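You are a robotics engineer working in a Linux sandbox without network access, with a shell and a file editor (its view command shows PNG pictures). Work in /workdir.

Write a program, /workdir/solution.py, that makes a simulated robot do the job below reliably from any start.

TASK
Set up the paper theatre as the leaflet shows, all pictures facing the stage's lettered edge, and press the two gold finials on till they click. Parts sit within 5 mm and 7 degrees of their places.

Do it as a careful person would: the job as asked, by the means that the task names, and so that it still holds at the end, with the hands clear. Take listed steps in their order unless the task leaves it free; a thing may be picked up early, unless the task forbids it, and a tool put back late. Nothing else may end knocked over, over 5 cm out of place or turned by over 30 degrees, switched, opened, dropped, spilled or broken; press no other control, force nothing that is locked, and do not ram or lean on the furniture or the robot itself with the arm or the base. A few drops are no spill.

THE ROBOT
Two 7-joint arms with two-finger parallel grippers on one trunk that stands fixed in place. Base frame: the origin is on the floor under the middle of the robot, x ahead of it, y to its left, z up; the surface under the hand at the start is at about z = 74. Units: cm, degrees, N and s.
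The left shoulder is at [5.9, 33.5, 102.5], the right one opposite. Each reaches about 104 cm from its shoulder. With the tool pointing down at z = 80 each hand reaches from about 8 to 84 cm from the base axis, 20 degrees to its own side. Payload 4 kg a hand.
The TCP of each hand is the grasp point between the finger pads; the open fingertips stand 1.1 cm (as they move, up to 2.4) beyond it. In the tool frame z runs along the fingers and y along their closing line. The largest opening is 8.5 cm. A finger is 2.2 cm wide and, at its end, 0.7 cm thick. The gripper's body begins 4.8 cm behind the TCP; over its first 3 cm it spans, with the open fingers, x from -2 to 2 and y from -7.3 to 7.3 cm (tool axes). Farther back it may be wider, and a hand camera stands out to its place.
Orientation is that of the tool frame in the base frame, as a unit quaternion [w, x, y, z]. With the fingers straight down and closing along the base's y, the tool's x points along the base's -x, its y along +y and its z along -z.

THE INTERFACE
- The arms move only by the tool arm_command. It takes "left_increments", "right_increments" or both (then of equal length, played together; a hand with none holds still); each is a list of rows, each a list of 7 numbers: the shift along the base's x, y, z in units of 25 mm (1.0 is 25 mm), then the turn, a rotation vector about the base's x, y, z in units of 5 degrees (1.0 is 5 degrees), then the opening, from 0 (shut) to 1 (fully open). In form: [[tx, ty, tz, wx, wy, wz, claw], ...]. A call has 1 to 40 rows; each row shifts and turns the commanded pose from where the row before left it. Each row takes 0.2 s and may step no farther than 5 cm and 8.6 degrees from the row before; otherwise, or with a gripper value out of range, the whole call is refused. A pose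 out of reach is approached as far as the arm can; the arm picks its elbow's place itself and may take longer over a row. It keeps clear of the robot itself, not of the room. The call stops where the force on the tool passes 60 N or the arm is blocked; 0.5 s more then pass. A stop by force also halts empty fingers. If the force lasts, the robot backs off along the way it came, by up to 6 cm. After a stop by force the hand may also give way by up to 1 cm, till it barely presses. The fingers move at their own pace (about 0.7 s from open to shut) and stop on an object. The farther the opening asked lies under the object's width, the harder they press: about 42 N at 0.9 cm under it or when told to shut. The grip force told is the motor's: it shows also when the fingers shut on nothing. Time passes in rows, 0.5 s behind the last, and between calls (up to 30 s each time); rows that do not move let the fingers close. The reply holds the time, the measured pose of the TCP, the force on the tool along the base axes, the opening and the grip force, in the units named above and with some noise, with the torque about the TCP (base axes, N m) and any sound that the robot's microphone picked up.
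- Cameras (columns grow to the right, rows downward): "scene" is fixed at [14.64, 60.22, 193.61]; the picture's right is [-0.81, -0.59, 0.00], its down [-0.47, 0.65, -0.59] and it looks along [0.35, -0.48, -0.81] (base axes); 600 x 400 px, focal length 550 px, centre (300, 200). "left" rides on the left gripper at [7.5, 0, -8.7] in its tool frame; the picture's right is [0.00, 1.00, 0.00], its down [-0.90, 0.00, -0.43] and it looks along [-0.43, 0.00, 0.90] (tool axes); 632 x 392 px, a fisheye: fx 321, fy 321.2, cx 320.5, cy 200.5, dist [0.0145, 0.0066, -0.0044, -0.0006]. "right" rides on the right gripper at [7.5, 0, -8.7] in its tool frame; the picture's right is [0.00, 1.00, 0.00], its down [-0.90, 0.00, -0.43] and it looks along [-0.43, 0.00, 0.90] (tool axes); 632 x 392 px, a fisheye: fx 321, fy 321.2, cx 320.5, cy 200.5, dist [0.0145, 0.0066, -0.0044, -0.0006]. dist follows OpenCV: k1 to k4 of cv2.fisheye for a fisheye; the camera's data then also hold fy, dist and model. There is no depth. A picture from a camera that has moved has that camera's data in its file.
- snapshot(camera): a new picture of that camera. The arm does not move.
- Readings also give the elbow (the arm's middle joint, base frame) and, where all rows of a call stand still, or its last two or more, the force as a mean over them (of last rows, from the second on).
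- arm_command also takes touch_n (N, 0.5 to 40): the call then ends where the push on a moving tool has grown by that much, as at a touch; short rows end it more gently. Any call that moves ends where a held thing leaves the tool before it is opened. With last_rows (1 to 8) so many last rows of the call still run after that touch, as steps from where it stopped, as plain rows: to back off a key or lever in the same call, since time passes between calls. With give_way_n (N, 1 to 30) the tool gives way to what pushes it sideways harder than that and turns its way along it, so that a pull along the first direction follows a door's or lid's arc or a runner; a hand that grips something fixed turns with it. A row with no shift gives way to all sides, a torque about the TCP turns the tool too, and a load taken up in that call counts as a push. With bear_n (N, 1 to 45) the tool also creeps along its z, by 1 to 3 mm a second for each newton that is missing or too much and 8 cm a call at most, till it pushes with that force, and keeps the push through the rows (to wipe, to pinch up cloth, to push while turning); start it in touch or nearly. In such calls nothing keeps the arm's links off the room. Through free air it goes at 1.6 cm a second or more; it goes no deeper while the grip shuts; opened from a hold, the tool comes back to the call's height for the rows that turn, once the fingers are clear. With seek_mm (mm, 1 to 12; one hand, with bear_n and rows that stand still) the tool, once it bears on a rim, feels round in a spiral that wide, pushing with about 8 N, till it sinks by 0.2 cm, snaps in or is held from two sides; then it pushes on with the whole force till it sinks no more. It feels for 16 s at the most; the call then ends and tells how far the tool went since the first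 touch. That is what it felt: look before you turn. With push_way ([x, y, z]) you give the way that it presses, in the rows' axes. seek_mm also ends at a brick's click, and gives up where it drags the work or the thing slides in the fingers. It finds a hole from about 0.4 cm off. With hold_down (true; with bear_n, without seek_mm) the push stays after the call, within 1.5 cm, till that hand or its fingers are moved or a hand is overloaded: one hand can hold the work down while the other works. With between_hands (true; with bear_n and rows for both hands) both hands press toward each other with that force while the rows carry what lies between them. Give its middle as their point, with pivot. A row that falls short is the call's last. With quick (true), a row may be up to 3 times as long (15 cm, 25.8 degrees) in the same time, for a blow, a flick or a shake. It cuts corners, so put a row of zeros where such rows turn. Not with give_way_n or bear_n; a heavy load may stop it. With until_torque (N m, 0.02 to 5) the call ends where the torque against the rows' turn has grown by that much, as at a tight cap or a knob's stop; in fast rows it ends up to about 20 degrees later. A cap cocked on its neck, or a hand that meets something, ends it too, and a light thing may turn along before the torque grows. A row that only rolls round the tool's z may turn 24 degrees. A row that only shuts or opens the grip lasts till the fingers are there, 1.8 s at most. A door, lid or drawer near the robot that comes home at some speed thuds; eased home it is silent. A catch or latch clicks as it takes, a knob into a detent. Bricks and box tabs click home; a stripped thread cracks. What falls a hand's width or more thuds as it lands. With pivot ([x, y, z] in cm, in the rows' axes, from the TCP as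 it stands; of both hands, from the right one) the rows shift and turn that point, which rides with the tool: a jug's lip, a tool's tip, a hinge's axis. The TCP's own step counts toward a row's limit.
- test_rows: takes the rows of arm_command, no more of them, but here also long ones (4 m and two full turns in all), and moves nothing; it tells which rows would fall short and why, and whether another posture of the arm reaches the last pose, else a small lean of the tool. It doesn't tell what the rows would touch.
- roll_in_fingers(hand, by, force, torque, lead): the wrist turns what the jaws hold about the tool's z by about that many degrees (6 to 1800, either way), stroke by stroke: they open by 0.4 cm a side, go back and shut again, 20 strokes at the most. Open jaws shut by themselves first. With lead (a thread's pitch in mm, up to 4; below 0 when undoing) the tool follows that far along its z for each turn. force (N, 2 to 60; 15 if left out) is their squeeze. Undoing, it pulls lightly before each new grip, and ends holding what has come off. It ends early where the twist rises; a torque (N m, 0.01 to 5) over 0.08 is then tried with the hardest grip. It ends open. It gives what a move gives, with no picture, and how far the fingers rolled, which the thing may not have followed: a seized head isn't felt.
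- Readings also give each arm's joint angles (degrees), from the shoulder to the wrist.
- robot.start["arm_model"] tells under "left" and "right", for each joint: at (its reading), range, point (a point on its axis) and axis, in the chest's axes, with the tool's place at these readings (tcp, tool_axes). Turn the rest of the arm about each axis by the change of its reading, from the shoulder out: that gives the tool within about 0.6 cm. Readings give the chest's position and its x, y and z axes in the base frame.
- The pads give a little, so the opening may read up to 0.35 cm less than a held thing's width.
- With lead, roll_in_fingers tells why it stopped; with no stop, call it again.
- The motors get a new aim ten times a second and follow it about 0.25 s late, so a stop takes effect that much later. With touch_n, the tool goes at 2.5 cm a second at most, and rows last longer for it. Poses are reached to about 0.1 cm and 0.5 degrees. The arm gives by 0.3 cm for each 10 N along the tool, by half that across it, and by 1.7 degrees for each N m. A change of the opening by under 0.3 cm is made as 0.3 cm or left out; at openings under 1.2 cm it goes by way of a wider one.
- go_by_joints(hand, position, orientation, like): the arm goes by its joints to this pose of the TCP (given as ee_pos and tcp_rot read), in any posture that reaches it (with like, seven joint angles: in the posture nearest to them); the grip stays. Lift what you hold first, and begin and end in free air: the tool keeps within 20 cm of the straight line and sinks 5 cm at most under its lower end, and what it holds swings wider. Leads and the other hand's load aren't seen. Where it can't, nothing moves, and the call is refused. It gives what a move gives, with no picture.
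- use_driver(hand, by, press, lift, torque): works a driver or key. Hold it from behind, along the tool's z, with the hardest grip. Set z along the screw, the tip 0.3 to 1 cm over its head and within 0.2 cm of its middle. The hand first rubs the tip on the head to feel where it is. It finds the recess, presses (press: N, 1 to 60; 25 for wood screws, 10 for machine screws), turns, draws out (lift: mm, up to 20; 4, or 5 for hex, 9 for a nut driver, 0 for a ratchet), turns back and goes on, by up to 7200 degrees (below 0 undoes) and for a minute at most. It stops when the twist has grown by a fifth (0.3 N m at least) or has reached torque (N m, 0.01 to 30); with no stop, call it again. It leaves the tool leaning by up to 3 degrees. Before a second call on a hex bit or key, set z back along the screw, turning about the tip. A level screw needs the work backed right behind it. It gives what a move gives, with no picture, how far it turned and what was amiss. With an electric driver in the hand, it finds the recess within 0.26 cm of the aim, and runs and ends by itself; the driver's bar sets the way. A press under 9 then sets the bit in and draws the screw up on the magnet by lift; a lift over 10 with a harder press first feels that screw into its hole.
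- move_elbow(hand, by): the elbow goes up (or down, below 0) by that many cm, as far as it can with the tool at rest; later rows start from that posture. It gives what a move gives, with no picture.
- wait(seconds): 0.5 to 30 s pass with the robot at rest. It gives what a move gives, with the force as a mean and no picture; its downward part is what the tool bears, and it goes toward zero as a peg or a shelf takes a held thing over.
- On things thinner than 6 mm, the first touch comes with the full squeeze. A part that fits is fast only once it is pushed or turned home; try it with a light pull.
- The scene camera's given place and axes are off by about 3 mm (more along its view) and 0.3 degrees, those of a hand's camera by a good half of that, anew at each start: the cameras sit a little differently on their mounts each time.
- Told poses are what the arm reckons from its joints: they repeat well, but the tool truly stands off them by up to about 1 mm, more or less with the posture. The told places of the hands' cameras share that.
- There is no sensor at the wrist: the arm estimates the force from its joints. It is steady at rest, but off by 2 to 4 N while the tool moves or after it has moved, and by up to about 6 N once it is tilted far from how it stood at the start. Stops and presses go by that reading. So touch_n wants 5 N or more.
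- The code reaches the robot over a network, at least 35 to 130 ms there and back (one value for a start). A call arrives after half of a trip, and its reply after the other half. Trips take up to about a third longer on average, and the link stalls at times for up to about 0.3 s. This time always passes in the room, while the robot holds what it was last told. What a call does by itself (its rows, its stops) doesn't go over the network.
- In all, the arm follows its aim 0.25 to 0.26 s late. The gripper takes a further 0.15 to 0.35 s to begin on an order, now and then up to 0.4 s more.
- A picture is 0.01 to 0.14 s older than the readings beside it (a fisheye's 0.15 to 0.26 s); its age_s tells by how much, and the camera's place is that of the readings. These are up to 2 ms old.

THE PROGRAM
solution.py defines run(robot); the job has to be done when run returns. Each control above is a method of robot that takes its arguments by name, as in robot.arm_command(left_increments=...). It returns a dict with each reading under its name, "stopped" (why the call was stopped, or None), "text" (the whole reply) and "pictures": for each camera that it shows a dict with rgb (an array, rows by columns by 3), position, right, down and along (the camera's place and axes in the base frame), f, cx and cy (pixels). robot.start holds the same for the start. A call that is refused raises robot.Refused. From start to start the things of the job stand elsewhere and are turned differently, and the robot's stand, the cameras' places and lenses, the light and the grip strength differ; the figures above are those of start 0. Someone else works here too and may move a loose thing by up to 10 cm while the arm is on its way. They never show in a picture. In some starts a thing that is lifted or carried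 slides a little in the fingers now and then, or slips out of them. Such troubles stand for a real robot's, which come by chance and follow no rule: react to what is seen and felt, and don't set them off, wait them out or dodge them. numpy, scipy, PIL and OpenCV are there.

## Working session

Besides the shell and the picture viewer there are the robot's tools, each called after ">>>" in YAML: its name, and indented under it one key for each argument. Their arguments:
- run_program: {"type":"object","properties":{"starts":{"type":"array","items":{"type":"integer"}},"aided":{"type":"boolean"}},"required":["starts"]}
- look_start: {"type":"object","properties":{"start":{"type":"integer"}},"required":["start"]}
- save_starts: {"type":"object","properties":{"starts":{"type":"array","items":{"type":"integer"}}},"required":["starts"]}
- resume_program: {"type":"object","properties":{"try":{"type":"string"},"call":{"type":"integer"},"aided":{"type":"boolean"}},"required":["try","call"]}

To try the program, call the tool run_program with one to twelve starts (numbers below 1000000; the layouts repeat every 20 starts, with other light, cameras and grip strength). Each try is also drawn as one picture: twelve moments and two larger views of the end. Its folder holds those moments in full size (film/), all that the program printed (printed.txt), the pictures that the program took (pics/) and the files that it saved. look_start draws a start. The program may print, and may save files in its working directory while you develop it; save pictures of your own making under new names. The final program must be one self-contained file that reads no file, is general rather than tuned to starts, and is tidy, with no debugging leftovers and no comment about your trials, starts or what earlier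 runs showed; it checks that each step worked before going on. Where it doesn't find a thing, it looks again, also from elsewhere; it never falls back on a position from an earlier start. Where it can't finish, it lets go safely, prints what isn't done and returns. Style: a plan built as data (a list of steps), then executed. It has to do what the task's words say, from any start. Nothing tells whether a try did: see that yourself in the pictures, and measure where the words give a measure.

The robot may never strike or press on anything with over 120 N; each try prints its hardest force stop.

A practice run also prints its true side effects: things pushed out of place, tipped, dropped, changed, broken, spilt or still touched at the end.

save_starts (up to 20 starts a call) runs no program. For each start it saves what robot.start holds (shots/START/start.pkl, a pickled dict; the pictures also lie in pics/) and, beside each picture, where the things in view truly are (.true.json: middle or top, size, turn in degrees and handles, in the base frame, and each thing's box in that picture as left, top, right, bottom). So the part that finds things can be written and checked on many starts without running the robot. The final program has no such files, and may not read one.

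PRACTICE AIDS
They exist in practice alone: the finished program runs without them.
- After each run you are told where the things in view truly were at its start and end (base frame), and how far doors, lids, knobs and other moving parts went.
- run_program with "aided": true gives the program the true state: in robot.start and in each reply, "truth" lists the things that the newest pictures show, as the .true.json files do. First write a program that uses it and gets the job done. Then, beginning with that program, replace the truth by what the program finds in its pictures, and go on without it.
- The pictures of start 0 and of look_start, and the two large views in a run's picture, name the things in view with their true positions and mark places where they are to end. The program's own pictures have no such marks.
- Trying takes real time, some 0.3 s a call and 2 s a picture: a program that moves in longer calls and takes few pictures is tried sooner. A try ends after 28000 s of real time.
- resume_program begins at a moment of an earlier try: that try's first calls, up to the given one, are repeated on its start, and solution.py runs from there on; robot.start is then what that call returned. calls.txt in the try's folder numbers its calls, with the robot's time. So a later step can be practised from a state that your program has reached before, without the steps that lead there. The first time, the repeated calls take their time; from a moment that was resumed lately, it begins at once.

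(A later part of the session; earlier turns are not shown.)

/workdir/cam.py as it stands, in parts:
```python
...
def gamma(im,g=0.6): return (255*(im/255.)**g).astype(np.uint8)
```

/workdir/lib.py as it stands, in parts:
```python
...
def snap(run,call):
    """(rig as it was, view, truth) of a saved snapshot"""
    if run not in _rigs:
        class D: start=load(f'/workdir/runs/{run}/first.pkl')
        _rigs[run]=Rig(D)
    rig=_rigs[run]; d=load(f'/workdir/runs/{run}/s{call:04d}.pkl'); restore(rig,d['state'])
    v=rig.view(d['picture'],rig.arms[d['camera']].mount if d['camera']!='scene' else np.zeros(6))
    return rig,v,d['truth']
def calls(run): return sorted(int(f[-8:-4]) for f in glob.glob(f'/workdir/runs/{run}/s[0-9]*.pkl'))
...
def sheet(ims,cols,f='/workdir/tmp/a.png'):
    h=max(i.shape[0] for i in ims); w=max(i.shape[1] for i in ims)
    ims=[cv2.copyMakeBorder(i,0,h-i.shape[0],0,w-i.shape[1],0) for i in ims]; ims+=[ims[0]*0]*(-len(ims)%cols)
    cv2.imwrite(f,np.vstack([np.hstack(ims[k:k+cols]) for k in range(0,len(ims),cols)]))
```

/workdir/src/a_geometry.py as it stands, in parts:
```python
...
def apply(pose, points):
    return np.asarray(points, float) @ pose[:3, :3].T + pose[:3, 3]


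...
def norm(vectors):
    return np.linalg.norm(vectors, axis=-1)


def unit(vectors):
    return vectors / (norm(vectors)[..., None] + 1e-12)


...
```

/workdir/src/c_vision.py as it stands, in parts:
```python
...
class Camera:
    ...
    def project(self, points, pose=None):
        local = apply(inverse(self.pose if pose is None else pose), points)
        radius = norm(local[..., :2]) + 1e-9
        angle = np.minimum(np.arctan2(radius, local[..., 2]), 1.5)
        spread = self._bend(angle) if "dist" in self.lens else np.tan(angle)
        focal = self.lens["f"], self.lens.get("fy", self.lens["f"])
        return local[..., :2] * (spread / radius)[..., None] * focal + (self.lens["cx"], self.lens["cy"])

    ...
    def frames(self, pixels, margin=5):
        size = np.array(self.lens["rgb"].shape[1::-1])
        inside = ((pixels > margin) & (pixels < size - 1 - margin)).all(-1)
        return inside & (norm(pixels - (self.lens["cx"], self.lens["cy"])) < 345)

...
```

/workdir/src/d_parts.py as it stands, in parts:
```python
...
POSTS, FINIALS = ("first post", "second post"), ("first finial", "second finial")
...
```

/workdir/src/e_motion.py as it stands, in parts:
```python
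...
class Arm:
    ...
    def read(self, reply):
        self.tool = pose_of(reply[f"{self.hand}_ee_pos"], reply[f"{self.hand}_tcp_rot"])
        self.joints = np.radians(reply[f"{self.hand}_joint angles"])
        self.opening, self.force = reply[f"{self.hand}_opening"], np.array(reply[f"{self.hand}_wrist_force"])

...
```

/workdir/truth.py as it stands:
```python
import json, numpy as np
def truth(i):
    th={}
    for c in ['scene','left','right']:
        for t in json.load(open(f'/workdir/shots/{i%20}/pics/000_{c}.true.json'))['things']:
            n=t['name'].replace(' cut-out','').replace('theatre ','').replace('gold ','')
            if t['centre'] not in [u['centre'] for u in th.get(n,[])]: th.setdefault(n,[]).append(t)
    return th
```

```bash
cd /workdir && ls runs && for s in 6 16 8; do echo == $s; awk '/STEP 6/{p=1} p' runs/009_start$s/log.txt | grep -v TEXT | grep -v "fit gold" | cut -c1-230 | head -42; done
```

```text
002_start0
003_start0
004_start2
006_start1
006_start3
007_start3
008_start0
008_start7
009_start11
009_start16
009_start6
009_start8
010_start11
011_start6
012_start6
== 6
[ 83   179] STEP 6 press_finial right first finial cpu 25
[ 84   181] arm_ r 1  [ 68.42   2.02 101.63 155.25 -20.17   0.05] F [-1.1  0.3  0.5] M [-0.24 -0.36  0.09] op 8.53 0.0  
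[ 85   185] arm_ r 17  [ 54.55 -19.14  84.93 155.23 -20.19   0.16] F [-0.9 -0.2  0.3] M [-0.09 -0.18  0.06] op 8.53 0.1  
[ 86   185] snapshot right
[ 87   187] arm_ r 4  [ 53.6  -21.95  81.6  155.25 -20.17   0.05] F [-1.   2.4  0.3] M [-0.32 -0.22  0.02] op 8.53 0.0  
[ 88   187] snapshot right
[ 88   187] fit measure_finial slab share 0.75 n 42 moved [-0.01  0.01  0.07] [0. 0. 0.] spread [0.01 0.02 0.09 0.   0.   0.  ] at [ 59.04 -20.99  76.5 ] 0.0 
[ 88   187] fit measure_finial first finial share 0.67 n 54 moved [0. 0. 0.] [-6.1  -5.56  0.  ] spread [0.08 0.02 0.03 1.33 3.98 0.  ] at [ 59.04 -20.99  76.49] 133.1 [(88, [59.2, -21.1, 76.6], -159.0, 95), (88, [66.1, -46.4, 76.
[ 88   187] fit measure_finial first finial share 0.96 n 85 moved [-0.02  0.01  0.01] [5.44 5.56 0.  ] spread [0.07 0.02 0.01 0.79 1.31 0.  ] at [ 59.03 -20.99  76.52] -46.8 [(88, [59.2, -21.1, 76.6], -159.0, 95), (88, [66.1, -46.
[ 88   187] fit measure_finial first finial share 0.72 n 56 moved [-0.    0.    0.01] [-0.23 -1.73  0.  ] spread [0.07 0.02 0.05 1.46 2.99 0.  ] at [ 59.03 -20.99  76.5 ] 145.0 [(88, [59.2, -21.1, 76.6], -159.0, 95), (88, [66.1, -
[ 88   187] fit measure_finial first finial share 0.87 n 78 moved [ 0.08 -0.01  0.07] [  2.2  -15.24   0.  ] spread [0.07 0.02 0.04 0.94 3.1  0.  ] at [ 59.03 -20.97  76.39] -43.9 [(88, [59.2, -21.1, 76.6], -159.0, 95), (88, [66.1
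[ 89   193] arm_ r 1  [ 53.61 -21.94  81.56 155.25 -20.17   0.05] F [-0.7  1.1 -0.2] M [-0.27 -0.2   0.04] op 3.35 0.0  
[ 90   195] arm_ r 6  [ 58.84 -20.77  85.53 134.77 -15.24   0.13] F [-2.7  0.8 -1.1] M [-0.33 -0.52  0.04] op 3.35 0.0  
[ 91   199] arm_ r 4 {'touch_n': 12} [ 58.88 -20.78  78.55 134.86 -15.19   0.29] F [-1.1  0.4  1.8] M [-0.14 -0.14  0.14] op 3.35 0.1  
[ 92   200] arm_ r 1  [ 58.88 -20.78  78.56 134.87 -15.25   0.14] F [-1.1  0.3  1.8] M [-0.14 -0.15  0.14] op 2.11 33.8  
[ 93   201] arm_ r 3  [ 58.83 -20.81  80.58 134.87 -15.25   0.14] F [-1.   0.  -2.1] M [-0.14 -0.3  -0.14] op 2.11 34.2  
[ 94   201] snapshot right
[ 94   201] fit measure_finial slab share 0.68 n 13 moved [-0.   -0.18  0.46] [0. 0. 0.] spread [0.04 0.04 0.12 0.   0.   0.  ] at [ 59.   -21.17  79.  ] 0.0 
[ 94   201] fit measure_finial first finial share 0.82 n 27 moved [ 0.22 -0.03  0.03] [-3.74 -3.81 -0.  ] spread [0.09 0.03 0.02 1.44 3.2  0.  ] at [ 58.94 -21.07  78.82] 132.8 [(94, [59.1, -21.1, 78.7], -177.0, 95), (94, [66.1, -
[ 94   201] fit measure_finial first finial share 0.93 n 28 moved [ 0.22 -0.03  0.12] [4.86 6.78 0.  ] spread [0.09 0.03 0.03 1.33 3.62 0.  ] at [ 58.92 -21.07  78.79] -44.8 [(94, [59.1, -21.1, 78.7], -177.0, 95), (94, [66.1, -46.
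[ 94   201] fit measure_finial first finial share 0.79 n 19 moved [ 0.14  0.01 -0.03] [-1.58 -4.98  0.  ] spread [0.11 0.03 0.06 2.21 4.04 0.  ] at [ 58.94 -21.11  78.89] 125.1 [(94, [59.1, -21.1, 78.7], -177.0, 95), (94, [66.1, -
[ 94   201] fit measure_finial first finial share 0.56 n 9 moved [-0.06  0.02  0.01] [ 3.35 -1.75  0.  ] spread [0.11 0.05 0.06 6.38 6.98 0.  ] at [ 59.02 -21.17  79.06] -122.7 [(94, [59.1, -21.1, 78.7], -177.0, 95), (94, [66.1, -
[ 95   212] arm_ r 40  [ 62.14  12.6  101.43 -10.16  56.42  -0.02] F [ 0.1 -0.8 -0.4] M [-0.28 -0.2   0.17] op 2.11 33.8  
[ 96   214] arm_ r 5  [ 64.33  12.61 101.35  -9.96  77.85   0.08] F [ 0.3 -1.4 -0.1] M [-0.24 -0.31  0.3 ] op 2.11 34.3  
[ 97   214] snapshot right
[ 98   215] arm_ r 4  [ 64.37  12.63  97.25 -10.04  78.02   0.01] F [-0.1 -0.9  3.8] M [-0.19  0.33  0.45] op 2.11 33.6  
[ 99   215] snapshot right
[ 99   215] fit measure_finial slab share 0.28 n 5 moved [-0.19  0.02 -0.09] [0. 0. 0.] spread [0.14 0.04 0.07 0.   0.   0.  ] at [65.95 12.33 97.02] 0.0 
[ 99   215] fit measure_finial first finial share 0.69 n 24 moved [-0.07 -0.    0.13] [  0.82 -11.62  -0.  ] spread [0.09 0.04 0.05 1.56 2.95 0.  ] at [65.9  12.33 97.16] -0.1 [(99, [66.2, 12.3, 96.9], 164.0, 3)]
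[ 99   215] fit measure_finial first finial share 0.65 n 22 moved [ 0.03 -0.01  0.17] [  1.75 -15.93   0.  ] spread [0.1  0.03 0.05 1.52 3.2  0.  ] at [65.81 12.35 97.11] 177.2 [(99, [66.2, 12.3, 96.9], 164.0, 3)]
[ 99   215] fit measure_finial first finial share 0.39 n 13 moved [0.01 0.1  0.15] [ -9.88 -14.12  -0.  ] spread [0.1  0.03 0.08 1.55 4.06 0.  ] at [65.8  12.27 97.08] 166.8 [(99, [66.2, 12.3, 96.9], 164.0, 3)]
[ 99   215] fit measure_finial first finial share 0.57 n 20 moved [0.01 0.   0.12] [4.97 2.02 0.  ] spread [0.1  0.04 0.02 1.65 2.51 0.  ] at [65.9  12.32 97.12] -169.9 [(99, [66.2, 12.3, 96.9], 164.0, 3)]
[ 99   215] fit measure first post share 0.71 n 34 moved [ 0.08  0.05 -0.14] [-1.46  0.95  0.  ] spread [0.09 0.2  0.04 0.84 0.42 0.  ] at [65.86 12.76 74.85] 94.8 [(99, [68.2, -12.1, 84.3], -88.0, 0), (99, [66.0, 12.8, 84.3], -12
[100   217] arm_ r 2  [64.04 12.99 97.15 -9.78 73.64 -1.57] F [ 0.8 -1.3  1.5] M [-0.15  0.05  0.34] op 2.11 33.7  
[101   217] snapshot right
[101   217] fit measure_finial slab share 0.59 n 10 moved [ 0.04 -0.07 -0.11] [0. 0. 0.] spread [0.13 0.03 0.05 0.   0.   0.  ] at [65.61 12.65 96.83] 0.0 
[101   217] fit measure_finial first finial share 0.82 n 27 moved [ 0.16 -0.02  0.12] [1.13 2.82 0.  ] spread [0.07 0.03 0.04 1.33 3.27 0.  ] at [65.79 12.63 96.93] 0.0 [(101, [65.8, 12.6, 96.7], 163.0, 7)]
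[101   217] fit measure_finial first finial share 0.64 n 21 moved [-0.06  0.01 -0.  ] [ 2.21 -2.65 -0.  ] spread [0.11 0.03 0.05 1.5  4.11 0.  ] at [65.65 12.64 96.87] 177.4 [(101, [65.8, 12.6, 96.7], 163.0, 7)]
[101   217] fit measure_finial first finial share 0.71 n 24 moved [-0.09 -0.06  0.05] [-3.87 -7.95 -0.  ] spread [0.09 0.06 0.03 1.96 2.49 0.  ] at [65.71 12.64 96.89] 137.8 [(101, [65.8, 12.6, 96.7], 163.0, 7)]
[101   217] fit measure_finial first finial share 0.70 n 23 moved [-0.18 -0.04 -0.  ] [-8.25 -4.71  0.  ] spread [0.09 0.03 0.03 1.71 4.3  0.  ] at [65.76 12.63 96.92] 157.9 [(101, [65.8, 12.6, 96.7], 163.0, 7)]
[102   218] arm_ r 1  [64.04 12.99 96.32 -9.85 73.65 -1.66] F [ 0.2 -0.4  2.2] M [-0.22  0.15  0.41] op 2.11 34.0  
[102   218] put z 94.5028583224945
== 16
[ 67   123] STEP 6 press_finial right first finial cpu 13
[ 68   125] arm_ r 1  [ 43.6  -10.26  96.95 -88.43 -40.03  -0.29] F [ 0.3  1.4 -1.1] M [ 0.05 -0.08  0.03] op 8.53 0.1  
[ 69   127] arm_ r 9  [ 48.41 -28.29  84.85 -88.41 -19.79  -0.13] F [0.6 2.  0. ] M [-0.18  0.01  0.12] op 8.53 0.1  
[ 70   127] snapshot right
[ 71   129] arm_ r 4  [ 47.49 -31.05  81.25 -88.41 -19.79  -0.13] F [-0.1  0.9 -0.9] M [-0.05 -0.03  0.08] op 8.53 0.2  
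[ 72   129] snapshot right
[ 72   129] fit measure_finial slab share 0.80 n 45 moved [0.02 0.02 0.03] [0. 0. 0.] spread [0.01 0.02 0.09 0.   0.   0.  ] at [ 49.22 -24.41  76.38] 0.0 
[ 72   129] fit measure_finial first finial share 1.00 n 40 moved [-0.03 -0.    0.04] [ 3.73 -1.48  0.  ] spread [0.05 0.02 0.08 5.74 6.54 0.  ] at [ 49.22 -24.42  76.43] 104.9 [(72, [64.5, -23.2, 76.6], 77.0, 95), (72, [49.2, -24
[ 72   129] fit measure_finial first finial share 0.89 n 54 moved [-0.02 -0.01  0.01] [-7.06 -7.9   0.  ] spread [0.07 0.02 0.05 2.3  2.44 0.  ] at [ 49.22 -24.42  76.4 ] 93.1 [(72, [64.5, -23.2, 76.6], 77.0, 95), (72, [49.2, -24.
[ 72   129] fit measure_finial first finial share 0.98 n 87 moved [-0.01 -0.01  0.01] [ 5.76 -6.98  0.  ] spread [0.07 0.01 0.03 0.77 2.38 0.  ] at [ 49.23 -24.4   76.39] -82.1 [(72, [64.5, -23.2, 76.6], 77.0, 95), (72, [49.2, -24
[ 72   129] fit measure_finial first finial share 0.83 n 72 moved [ 0.01 -0.01  0.  ] [-2.76 -5.42  0.  ] spread [0.09 0.01 0.01 0.93 2.57 0.  ] at [ 49.23 -24.41  76.37] 88.1 [(72, [64.5, -23.2, 76.6], 77.0, 95), (72, [49.2, -24.
[ 73   135] arm_ r 1  [ 47.51 -31.05  81.26 -88.41 -19.79  -0.13] F [ 0.1  0.9 -0.7] M [-0.05  0.    0.09] op 3.4 0.0  
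[ 74   142] arm_ r 31  [ 49.46 -24.53  82.3   89.11   0.08  -0.08] F [ 0.2  1.4 -1.3] M [-0.07 -0.04 -0.06] op 3.4 0.1  
[ 75   144] arm_ r 4 {'touch_n': 12} [ 49.44 -24.49  78.27  89.11   0.08  -0.08] F [-0.6  0.9 -0.6] M [ 0.01 -0.08  0.09] op 3.4 0.1  
[ 76   146] arm_ r 1  [ 49.44 -24.49  78.28  89.11   0.08  -0.08] F [-0.7  1.  -0.7] M [ 0.   -0.1   0.08] op 0.0 33.7  
[ 77   147] arm_ r 1  [ 49.44 -24.49  78.28  89.11   0.08  -0.08] F [-0.4  1.2 -0.6] M [-0.03 -0.05  0.08] op 3.4 0.1  
[ 77   147] TROUBLE the fingers missed the first finial
[ 78   153] arm_ r 8 {'touch_n': 20} [ 49.65 -24.6   90.31  89.11   0.08  -0.08] F [-0.2  1.  -0.5] M [ 0.13  0.12 -0.06] op 3.4 0.0  
[ 79   156] arm_ r 14  [ 52.27 -19.15 104.    -0.01   5.04  -0.11] F [ 0.5  0.4 -0.2] M [ 0.11  0.05 -0.13] op 3.4 0.0  
[ 80   158] arm_ r 1  [ 52.27 -19.15 104.01  -0.01   5.04  -0.11] F [ 0.4  0.3 -0.1] M [ 0.12  0.04 -0.13] op 8.53 0.0  
[ 81   160] arm_ l 10  [ 52.03  16.97 103.9   -0.1    4.93   0.23] F [-0.2  0.2  0.7] M [ 0.07  0.02 -0.03] op 8.53 0.0  
[ 82   160] snapshot left
[ 83   160] snapshot right
[ 84   160] snapshot scene
[ 84   160] STEP 6 press_finial right first finial cpu 22
[ 85   166] arm_ l 10  [ 40.03  40.   104.91  59.85  -0.27  -0.24] F [ 1.7  0.5 -0.3] M [ 0.09  0.14 -0.09] op 8.53 0.1  
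[ 86   175] arm_ r 40  [ 39.43 -36.05 105.18 -59.9    0.2    0.11] F [ 0.9  2.7 -1.8] M [-0.31  0.21  0.06] op 8.53 0.0  
[ 87   177] arm_ r 8  [ 52.82 -34.86  86.98 -59.75   0.06  -0.1 ] F [-0.7  1.8  0.9] M [-0.14 -0.1   0.11] op 8.53 0.0  
[ 88   177] snapshot right
[ 89   179] arm_ r 5  [ 50.06 -34.91  81.41 -59.6  -19.79  -0.19] F [-0.6  0.8 -0.8] M [-0.02 -0.06  0.05] op 8.53 0.1  
[ 90   179] snapshot right
[ 90   179] fit measure_finial slab share 0.77 n 43 moved [0.01 0.05 0.1 ] [0. 0. 0.] spread [0.01 0.02 0.09 0.   0.   0.  ] at [ 49.6  -29.02  76.36] 0.0 
[ 90   179] fit measure_finial first finial share 0.98 n 42 moved [-0.08 -0.    0.14] [-9.5  -2.79  0.  ] spread [0.05 0.01 0.09 3.87 5.6  0.  ] at [ 49.59 -29.04  76.51] 52.7 [(90, [64.5, -23.2, 76.6], 77.0, 95), (90, [49.5, -29.
[ 90   179] fit measure_finial first finial share 0.91 n 78 moved [-0.09  0.    0.04] [3.17 9.35 0.  ] spread [0.07 0.01 0.04 0.98 4.94 0.  ] at [ 49.59 -29.03  76.45] 60.6 [(90, [64.5, -23.2, 76.6], 77.0, 95), (90, [49.5, -29.2, 
[ 90   179] fit measure_finial first finial share 0.81 n 70 moved [-0.09  0.01 -0.06] [7.93 4.57 0.  ] spread [0.07 0.01 0.03 1.06 3.48 0.  ] at [ 49.58 -29.04  76.46] -118.3 [(90, [64.5, -23.2, 76.6], 77.0, 95), (90, [49.5, -29.2
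[ 90   179] fit measure_finial first finial share 0.92 n 81 moved [-0.16 -0.01 -0.06] [-0.66 -1.85  0.  ] spread [0.08 0.01 0.01 0.83 1.85 0.  ] at [ 49.57 -29.08  76.52] 55.2 [(90, [64.5, -23.2, 76.6], 77.0, 95), (90, [49.5, -29.
[ 91   206] arm_ r 1  [ 50.01 -34.89  81.4  -59.6  -19.79  -0.19] F [-0.3  0.9 -0.9] M [-0.04 -0.02 -0.06] op 3.37 0.0  
[ 92   210] arm_ r 15  [  50.02  -29.17   82.44 -124.05   -0.21   -0.15] F [ 0.2  1.1 -0.5] M [-0.06  0.13 -0.06] op 3.37 0.1  
[ 93   212] arm_ r 4 {'touch_n': 12} [  50.    -29.17   78.44 -124.05   -0.21   -0.15] F [ 0.3  1.  -0.8] M [-0.09  0.08  0.06] op 3.37 0.1  
[ 94   214] arm_ r 1  [  50.    -29.16   78.44 -124.05    0.3    -0.16] F [ 0.4  1.  -0.9] M [-0.02  0.07 -0.02] op 2.07 42.1  
[ 95   215] arm_ r 3  [  50.    -29.15   80.47 -124.05    0.3    -0.16] F [ 0.3  1.  -1.9] M [-0.1   0.02 -0.14] op 2.07 42.2  
[ 96   215] snapshot right
== 8
[ 70   148] STEP 6 press_finial right first finial cpu 12
[ 71   150] arm_ r 1  [ 67.41 -11.15 102.81  77.53  19.96   0.38] F [-1.8 -0.5 -0.3] M [ 0.05 -0.42 -0.26] op 8.47 0.0  
[ 72   153] arm_ r 10  [ 49.78 -12.28  87.54  77.18  -0.04   0.32] F [-0.9  1.4 -0.1] M [-0.26 -0.15 -0.1 ] op 8.47 0.0  
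[ 73   153] snapshot right
[ 74   154] arm_ r 6  [ 56.2  -18.75  79.38  77.18   0.04   0.41] F [ 0.   0.6 -0.1] M [-0.11 -0.07  0.01] op 8.47 0.1  
[ 75   154] snapshot right
[ 75   154] fit measure_finial slab share 0.73 n 41 moved [-0.31 -0.01  0.53] [0. 0. 0.] spread [0.02 0.02 0.04 0.   0.   0.  ] at [ 59.53 -18.42  75.58] 0.0 
[ 75   154] fit measure_finial first finial share 1.00 n 67 moved [-0.   -0.    0.01] [ 0.44 -8.35  0.  ] spread [0.03 0.03 0.04 1.35 1.26 0.  ] at [ 59.53 -18.43  75.59] -0.0 [(75, [49.6, -46.3, 76.6], -135.0, 95), (75, [59.5, -1
[ 75   154] fit measure_finial first finial share 1.00 n 66 moved [-0.    0.01  0.02] [ -1.2  -12.09   0.  ] spread [0.02 0.03 0.04 1.43 1.15 0.  ] at [ 59.52 -18.43  75.59] 137.6 [(75, [49.6, -46.3, 76.6], -135.0, 95), (75, [59.5
[ 75   154] fit measure_finial first finial share 1.00 n 66 moved [ 0.   -0.01  0.02] [  1.43 -15.65  -0.  ] spread [0.02 0.03 0.05 1.26 1.35 0.  ] at [ 59.52 -18.43  75.59] -85.2 [(75, [49.6, -46.3, 76.6], -135.0, 95), (75, [59.5
[ 75   154] fit measure_finial first finial share 1.00 n 67 moved [-0.    0.    0.01] [ -0.95 -20.17  -0.  ] spread [0.04 0.02 0.03 1.23 1.43 0.  ] at [ 59.53 -18.42  75.58] 52.7 [(75, [49.6, -46.3, 76.6], -135.0, 95), (75, [59.5,
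[ 76   159] arm_ r 1  [ 56.2  -18.75  79.39  77.18  -0.04   0.32] F [ 0.   0.4 -0.4] M [-0.09 -0.07  0.  ] op 3.4 0.1  
[ 77   161] arm_ r 5  [ 59.24 -18.93  81.17  72.35  14.81  -0.  ] F [-1.1  0.1  0.5] M [-0.06 -0.23 -0.16] op 3.4 0.1  
[ 78   163] arm_ r 4 {'touch_n': 12} [ 59.19 -18.89  77.18  72.35  14.81  -0.  ] F [-1.2  0.1  0.3] M [-0.08 -0.21 -0.09] op 3.4 0.0  
[ 79   165] arm_ r 1  [ 59.21 -18.9   77.22  72.47  14.94   0.17] F [-0.4 -0.1  0.7] M [-0.03 -0.12 -0.18] op 2.11 35.1  
[ 80   166] arm_ r 3  [ 59.17 -18.91  79.23  72.47  14.94   0.17] F [-0.5  0.7  0.5] M [-0.12 -0.04 -0.23] op 2.11 34.8  
[ 81   166] snapshot right
[ 81   166] fit measure_finial slab share 0.33 n 6 moved [-0.02  0.11 -0.17] [0. 0. 0.] spread [0.05 0.13 0.11 0.   0.   0.  ] at [ 59.31 -18.28  77.47] 0.0 
[ 81   166] fit measure_finial first finial share 0.93 n 26 moved [-0.02 -0.05  0.04] [-0.21 -7.82  0.  ] spread [0.05 0.09 0.07 2.81 1.81 0.  ] at [ 59.29 -18.33  77.52] 0.0 [(81, [49.6, -46.3, 76.6], -135.0, 95), (81, [59.3, -18
[ 81   166] fit measure_finial first finial share 0.58 n 15 moved [-0.01 -0.    0.01] [-1.67  5.66  0.  ] spread [0.12 0.03 0.04 1.84 3.99 0.  ] at [ 59.3  -18.28  77.49] 59.8 [(81, [49.6, -46.3, 76.6], -135.0, 95), (81, [59.3, -1
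[ 81   166] fit measure_finial first finial share 0.90 n 27 moved [ 0.02 -0.    0.01] [ -1.2 -16.4   0. ] spread [0.11 0.04 0.04 1.61 3.37 0.  ] at [ 59.32 -18.26  77.48] 52.7 [(81, [49.6, -46.3, 76.6], -135.0, 95), (81, [59.3, -1
[ 81   166] fit measure_finial first finial share 0.62 n 18 moved [-0.07 -0.01  0.08] [-0.29 -8.93 -0.  ] spread [0.12 0.04 0.02 1.75 3.73 0.  ] at [ 59.31 -18.29  77.58] 72.5 [(81, [49.6, -46.3, 76.6], -135.0, 95), (81, [59.3, -1
[ 82   176] arm_ r 40  [ 64.16 -12.08 102.76 -22.14  18.35   0.31] F [-0.1  1.1 -0.8] M [-0.22 -0.12 -0.06] op 2.11 35.0  
[ 83   177] arm_ r 4  [ 72.12 -12.07 102.7  -22.02  18.57   0.33] F [0.7 1.  0. ] M [-0.18  0.   -0.09] op 2.11 34.3  
[ 84   177] snapshot right
[ 85   179] arm_ r 4  [ 72.14 -12.07  98.67 -22.13  18.46   0.33] F [-0.1  0.5  0.7] M [-0.08 -0.02 -0.01] op 2.11 34.7  
[ 86   179] snapshot right
[ 86   179] fit measure_finial slab share 0.72 n 13 moved [ 0.07  0.09 -0.08] [0. 0. 0.] spread [0.11 0.05 0.09 0.   0.   0.  ] at [ 72.93 -12.27  96.88] 0.0 
[ 86   179] fit measure_finial first finial share 0.93 n 28 moved [-0.02  0.03  0.01] [ 0.07 -4.9  -0.  ] spread [0.09 0.05 0.05 1.89 3.4  0.  ] at [ 72.92 -12.24  96.9 ] -0.0 [(86, [49.6, -46.3, 76.6], -135.0, 95), (86, [72.6, -1
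[ 86   179] fit measure_finial first finial share 0.77 n 20 moved [ 0.01  0.04 -0.01] [0.16 1.79 0.  ] spread [0.1  0.07 0.02 2.91 4.04 0.  ] at [ 72.97 -12.25  96.87] -65.0 [(86, [49.6, -46.3, 76.6], -135.0, 95), (86, [72.6, -12.
[ 86   179] fit measure_finial first finial share 0.57 n 21 moved [0.04 0.02 0.03] [-10.75  10.08   0.  ] spread [0.08 0.04 0.06 2.   4.75 0.  ] at [ 72.99 -12.28  96.85] -42.9 [(86, [49.6, -46.3, 76.6], -135.0, 95), (86, [72.6, -
[ 86   179] fit measure_finial first finial share 0.59 n 16 moved [-0.07 -0.01 -0.03] [-4.02  9.08 -0.  ] spread [0.12 0.04 0.03 2.03 3.71 0.  ] at [ 72.88 -12.22  96.91] -45.6 [(86, [49.6, -46.3, 76.6], -135.0, 95), (86, [72.6, -
[ 86   179] fit measure first post share 0.18 n 4 moved [-0.02 -0.08 -0.  ] [ 1.05 -0.29  0.  ] spread [0.21 0.19 0.07 0.7  1.37 0.  ] at [ 73.   -12.16  74.99] -11.6 [(86, [48.5, -7.0, 84.3], -113.0, 0), (86, [73.0, -12.1, 84.3],
[ 86   179] TROUBLE the first post isn't where it was seen
[ 87   181] arm_ r 8 {'touch_n': 20} [ 71.96 -12.24 101.31 -22.13  18.46   0.33] F [-0.4  2.  -1.5] M [-0.31 -0.23 -0.19] op 2.11 34.6  
[ 88   184] arm_ r 12  [ 38.95 -36.26 105.03 -60.26  -0.21   0.14] F [0.7 0.7 0. ] M [-0.03  0.08  0.06] op 2.11 35.1  
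[ 89   187] arm_ l 10  [ 52.01  16.93 104.05   0.11   5.04  -0.12] F [-0.6  0.6  1.4] M [-0.25 -0.01  0.21] op 8.53 0.1  
[ 90   187] snapshot left
[ 91   187] snapshot scene
[ 91   187] STEP 6 press_finial right first finial cpu 19
[ 92   192] arm_ l 10  [ 39.95  39.95 105.09  59.75   0.36  -0.07] F [ 0.5 -0.6  0.9] M [ 0.05 -0.11 -0.02] op 8.53 0.1  
[ 93   195] arm_ r 12  [ 72.08 -12.21 102.75 -19.19  20.69   1.29] F [0.  0.8 0.1] M [-0.13 -0.11 -0.04] op 2.11 34.9  
```

```bash
cd /workdir && python3 -c "
from truth import truth
for i in range(20):
    T=truth(i); print(i,[( [round(x,1) for x in t['centre']],t['yaw'],t['tilt']) for t in T['finial']], [round(x) for x in T['stage'][0]['centre'][:2]], T['stage'][0]['yaw'])
"; cat tmp/p3.py tmp/p4.py
```

```text
0 [([78.1, -31.6, 76.6], -38.0, 95), ([66.3, -52.6, 75.2], -74.0, 160)] [62, -2] 176.0
1 [([50.8, -26.4, 76.6], -16.0, 95), ([71.8, -18.7, 75.0], 7.0, 80)] [62, 0] 12.0
2 [([49.8, -37.2, 76.6], 46.0, 95), ([65.1, -24.6, 76.6], -16.0, 95)] [62, -3] 13.0
3 [([50.9, -22.1, 76.6], 152.0, 95), ([57.0, -34.9, 76.6], 64.0, 95)] [56, -1] -153.0
4 [([52.2, -39.6, 76.6], 147.0, 95), ([62.0, -22.2, 76.6], 7.0, 95)] [63, 3] 162.0
5 [([71.5, -28.1, 76.6], -44.0, 95), ([61.4, -34.9, 76.6], -135.0, 95)] [55, -1] 18.0
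6 [([59.2, -21.1, 76.6], -159.0, 95), ([66.1, -46.4, 76.6], -143.0, 95)] [59, 0] 95.0
7 [([74.4, -46.6, 75.2], -117.0, 128), ([52.8, -26.4, 76.6], 129.0, 95)] [63, -2] -97.0
8 [([49.6, -46.5, 76.7], -117.0, 92), ([59.5, -18.5, 75.3], 98.0, 0)] [62, -2] -12.0
9 [([70.5, -24.0, 76.6], -18.0, 95), ([49.6, -27.5, 76.6], -108.0, 95)] [60, -2] 28.0
10 [([74.7, -31.5, 76.6], 159.0, 95), ([55.4, -31.2, 76.6], 156.0, 95)] [60, -2] 1.0
11 [([69.3, -18.6, 76.6], 75.0, 95), ([61.6, -21.5, 76.6], 42.0, 95)] [67, 2] -91.0
12 [([59.8, -31.8, 76.6], -59.0, 95), ([70.8, -27.0, 76.6], 144.0, 95)] [57, -1] 8.0
13 [([59.9, -16.8, 75.0], -159.0, 90), ([64.8, -27.6, 76.6], 149.0, 95)] [65, 0] 11.0
14 [([58.8, -28.6, 76.6], 136.0, 95), ([87.3, -35.3, 75.0], 118.0, 90)] [62, 2] -87.0
15 [([79.2, -37.7, 76.6], -106.0, 95), ([51.8, -37.4, 76.6], -10.0, 95)] [63, -6] -171.0
16 [([64.5, -23.2, 76.6], 77.0, 95), ([49.2, -24.6, 76.6], 157.0, 95)] [61, -2] -88.0
17 [([66.3, -24.5, 76.6], 169.0, 95), ([67.4, -44.1, 76.6], 164.0, 95)] [64, 2] -6.0
18 [([47.0, -29.0, 75.0], 125.0, 80), ([56.5, -29.6, 76.6], -170.0, 95)] [55, -3] -16.0
19 [([55.5, -28.8, 76.6], -47.0, 95), ([66.9, -38.5, 76.6], -179.0, 95)] [62, -2] -96.0
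exec(open('/workdir/lib.py').read())
from cam import gamma
ims=[]
for run in ('009_start6','009_start16','009_start8'):
  for c in calls(run):
    rig,v,T=snap(run,c); a=rig.arms['right']
    if a.load is None or 'finial' not in a.load.name or v.lens is None: continue
    if norm(v.eye-a.tool[:3,3])>14: continue
    p=a.tool@a.carried
    u=v.project(p[:3,3]).astype(int)
    im=v.lens['rgb'][max(u[1]-110,0):u[1]+50,u[0]-60:u[0]+60,::-1]
    im=gamma(cv2.resize(np.ascontiguousarray(im),None,fx=2,fy=2,interpolation=cv2.INTER_CUBIC),.7)
    cv2.putText(im,f'{run[-2:]} {c}',(2,14),0,.5,(255,255,0))
    ims.append(im)
print(len(ims)); sheet(ims[:30],8)
exec(open('/workdir/lib.py').read())
ims=[]
for run in ('009_start6','009_start16','009_start8','009_start11'):
  for c in calls(run):
    rig,v,T=snap(run,c); a=rig.arms['right']
    if a.load is None or 'post' not in a.load.name or norm(v.eye-a.tool[:3,3])>14: continue
    part=a.load; prior=a.tool@a.carried
    t0=time.time()
    slides = [a.tool @ nudge((x, 0, z, 0, angle, 0)) @ a.carried for angle, x, z in product(np.arange(-12, 12.1, 1), np.arange(-0.9, 1, 0.3), np.arange(-4, 4.1, 0.2))]
    sc=match_poses(part.edges, slides, [v], 0.1); guess=slides[sc.argmax()]
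    for nm,g in (('prior',prior),('search',guess)):
        f=fit_pose(part.edges,g,[v],(1,0.15,0.5,0.5,4,0),(0.3,0.15,0.1))
        d=inverse(prior)@f.pose
        tt=min((t for t in T if 'post' in t['name']),key=lambda t:norm(np.array(t['centre'])-apply(f.pose,(0,0,9.5))))
        print(run[4:],c,nm,f'{sc.max():.2f} {f.share:.2f}',f.count,'moved',d[:3,3],rotvec(d),'spr',f.spread[:5],'err',apply(f.pose,(0,0,9.5))-tt['centre'],tt['tilt'],round(time.time()-t0,1))
    im=draw(v,part.edges(apply(inverse(f.pose),v.eye)).moved(f.pose),k=2); ims.append(im[100:,520:760])
sheet(ims,8)
```

```bash
cd /workdir
cat > tmp/p5.py <<'E'
exec(open('/workdir/lib.py').read())
from cam import gamma
ims=[]
for run in ('009_start6','009_start16','009_start8'):
  for c in calls(run):
    rig,v,T=snap(run,c); sc=rig.scene
    if sc.parts['arch'].base is not sc.stage: continue
    for n in POSTS:
      p=apply(sc.parts[n].pose,(0,0,18.3))
      if norm(v.eye-p)>26 or not v.frames(v.project(p[None]),40)[0]: continue
      el=np.degrees(np.arcsin(unit(v.eye-p)[2]))
      if el<35: continue
      u=v.project(p).astype(int)
      im=v.lens['rgb'][max(u[1]-40,0):u[1]+40,u[0]-40:u[0]+40,::-1]
      im=gamma(cv2.resize(np.ascontiguousarray(im),None,fx=3,fy=3,interpolation=cv2.INTER_CUBIC),.7)
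      cv2.putText(im,f'{run[-2:]} {c} el{el:.0f} d{norm(v.eye-p):.0f}',(2,14),0,.5,(255,255,0))
      ims.append(im)
print(len(ims)); sheet(ims[:18],6)
E
python3 tmp/p5.py
```

```text
22
```

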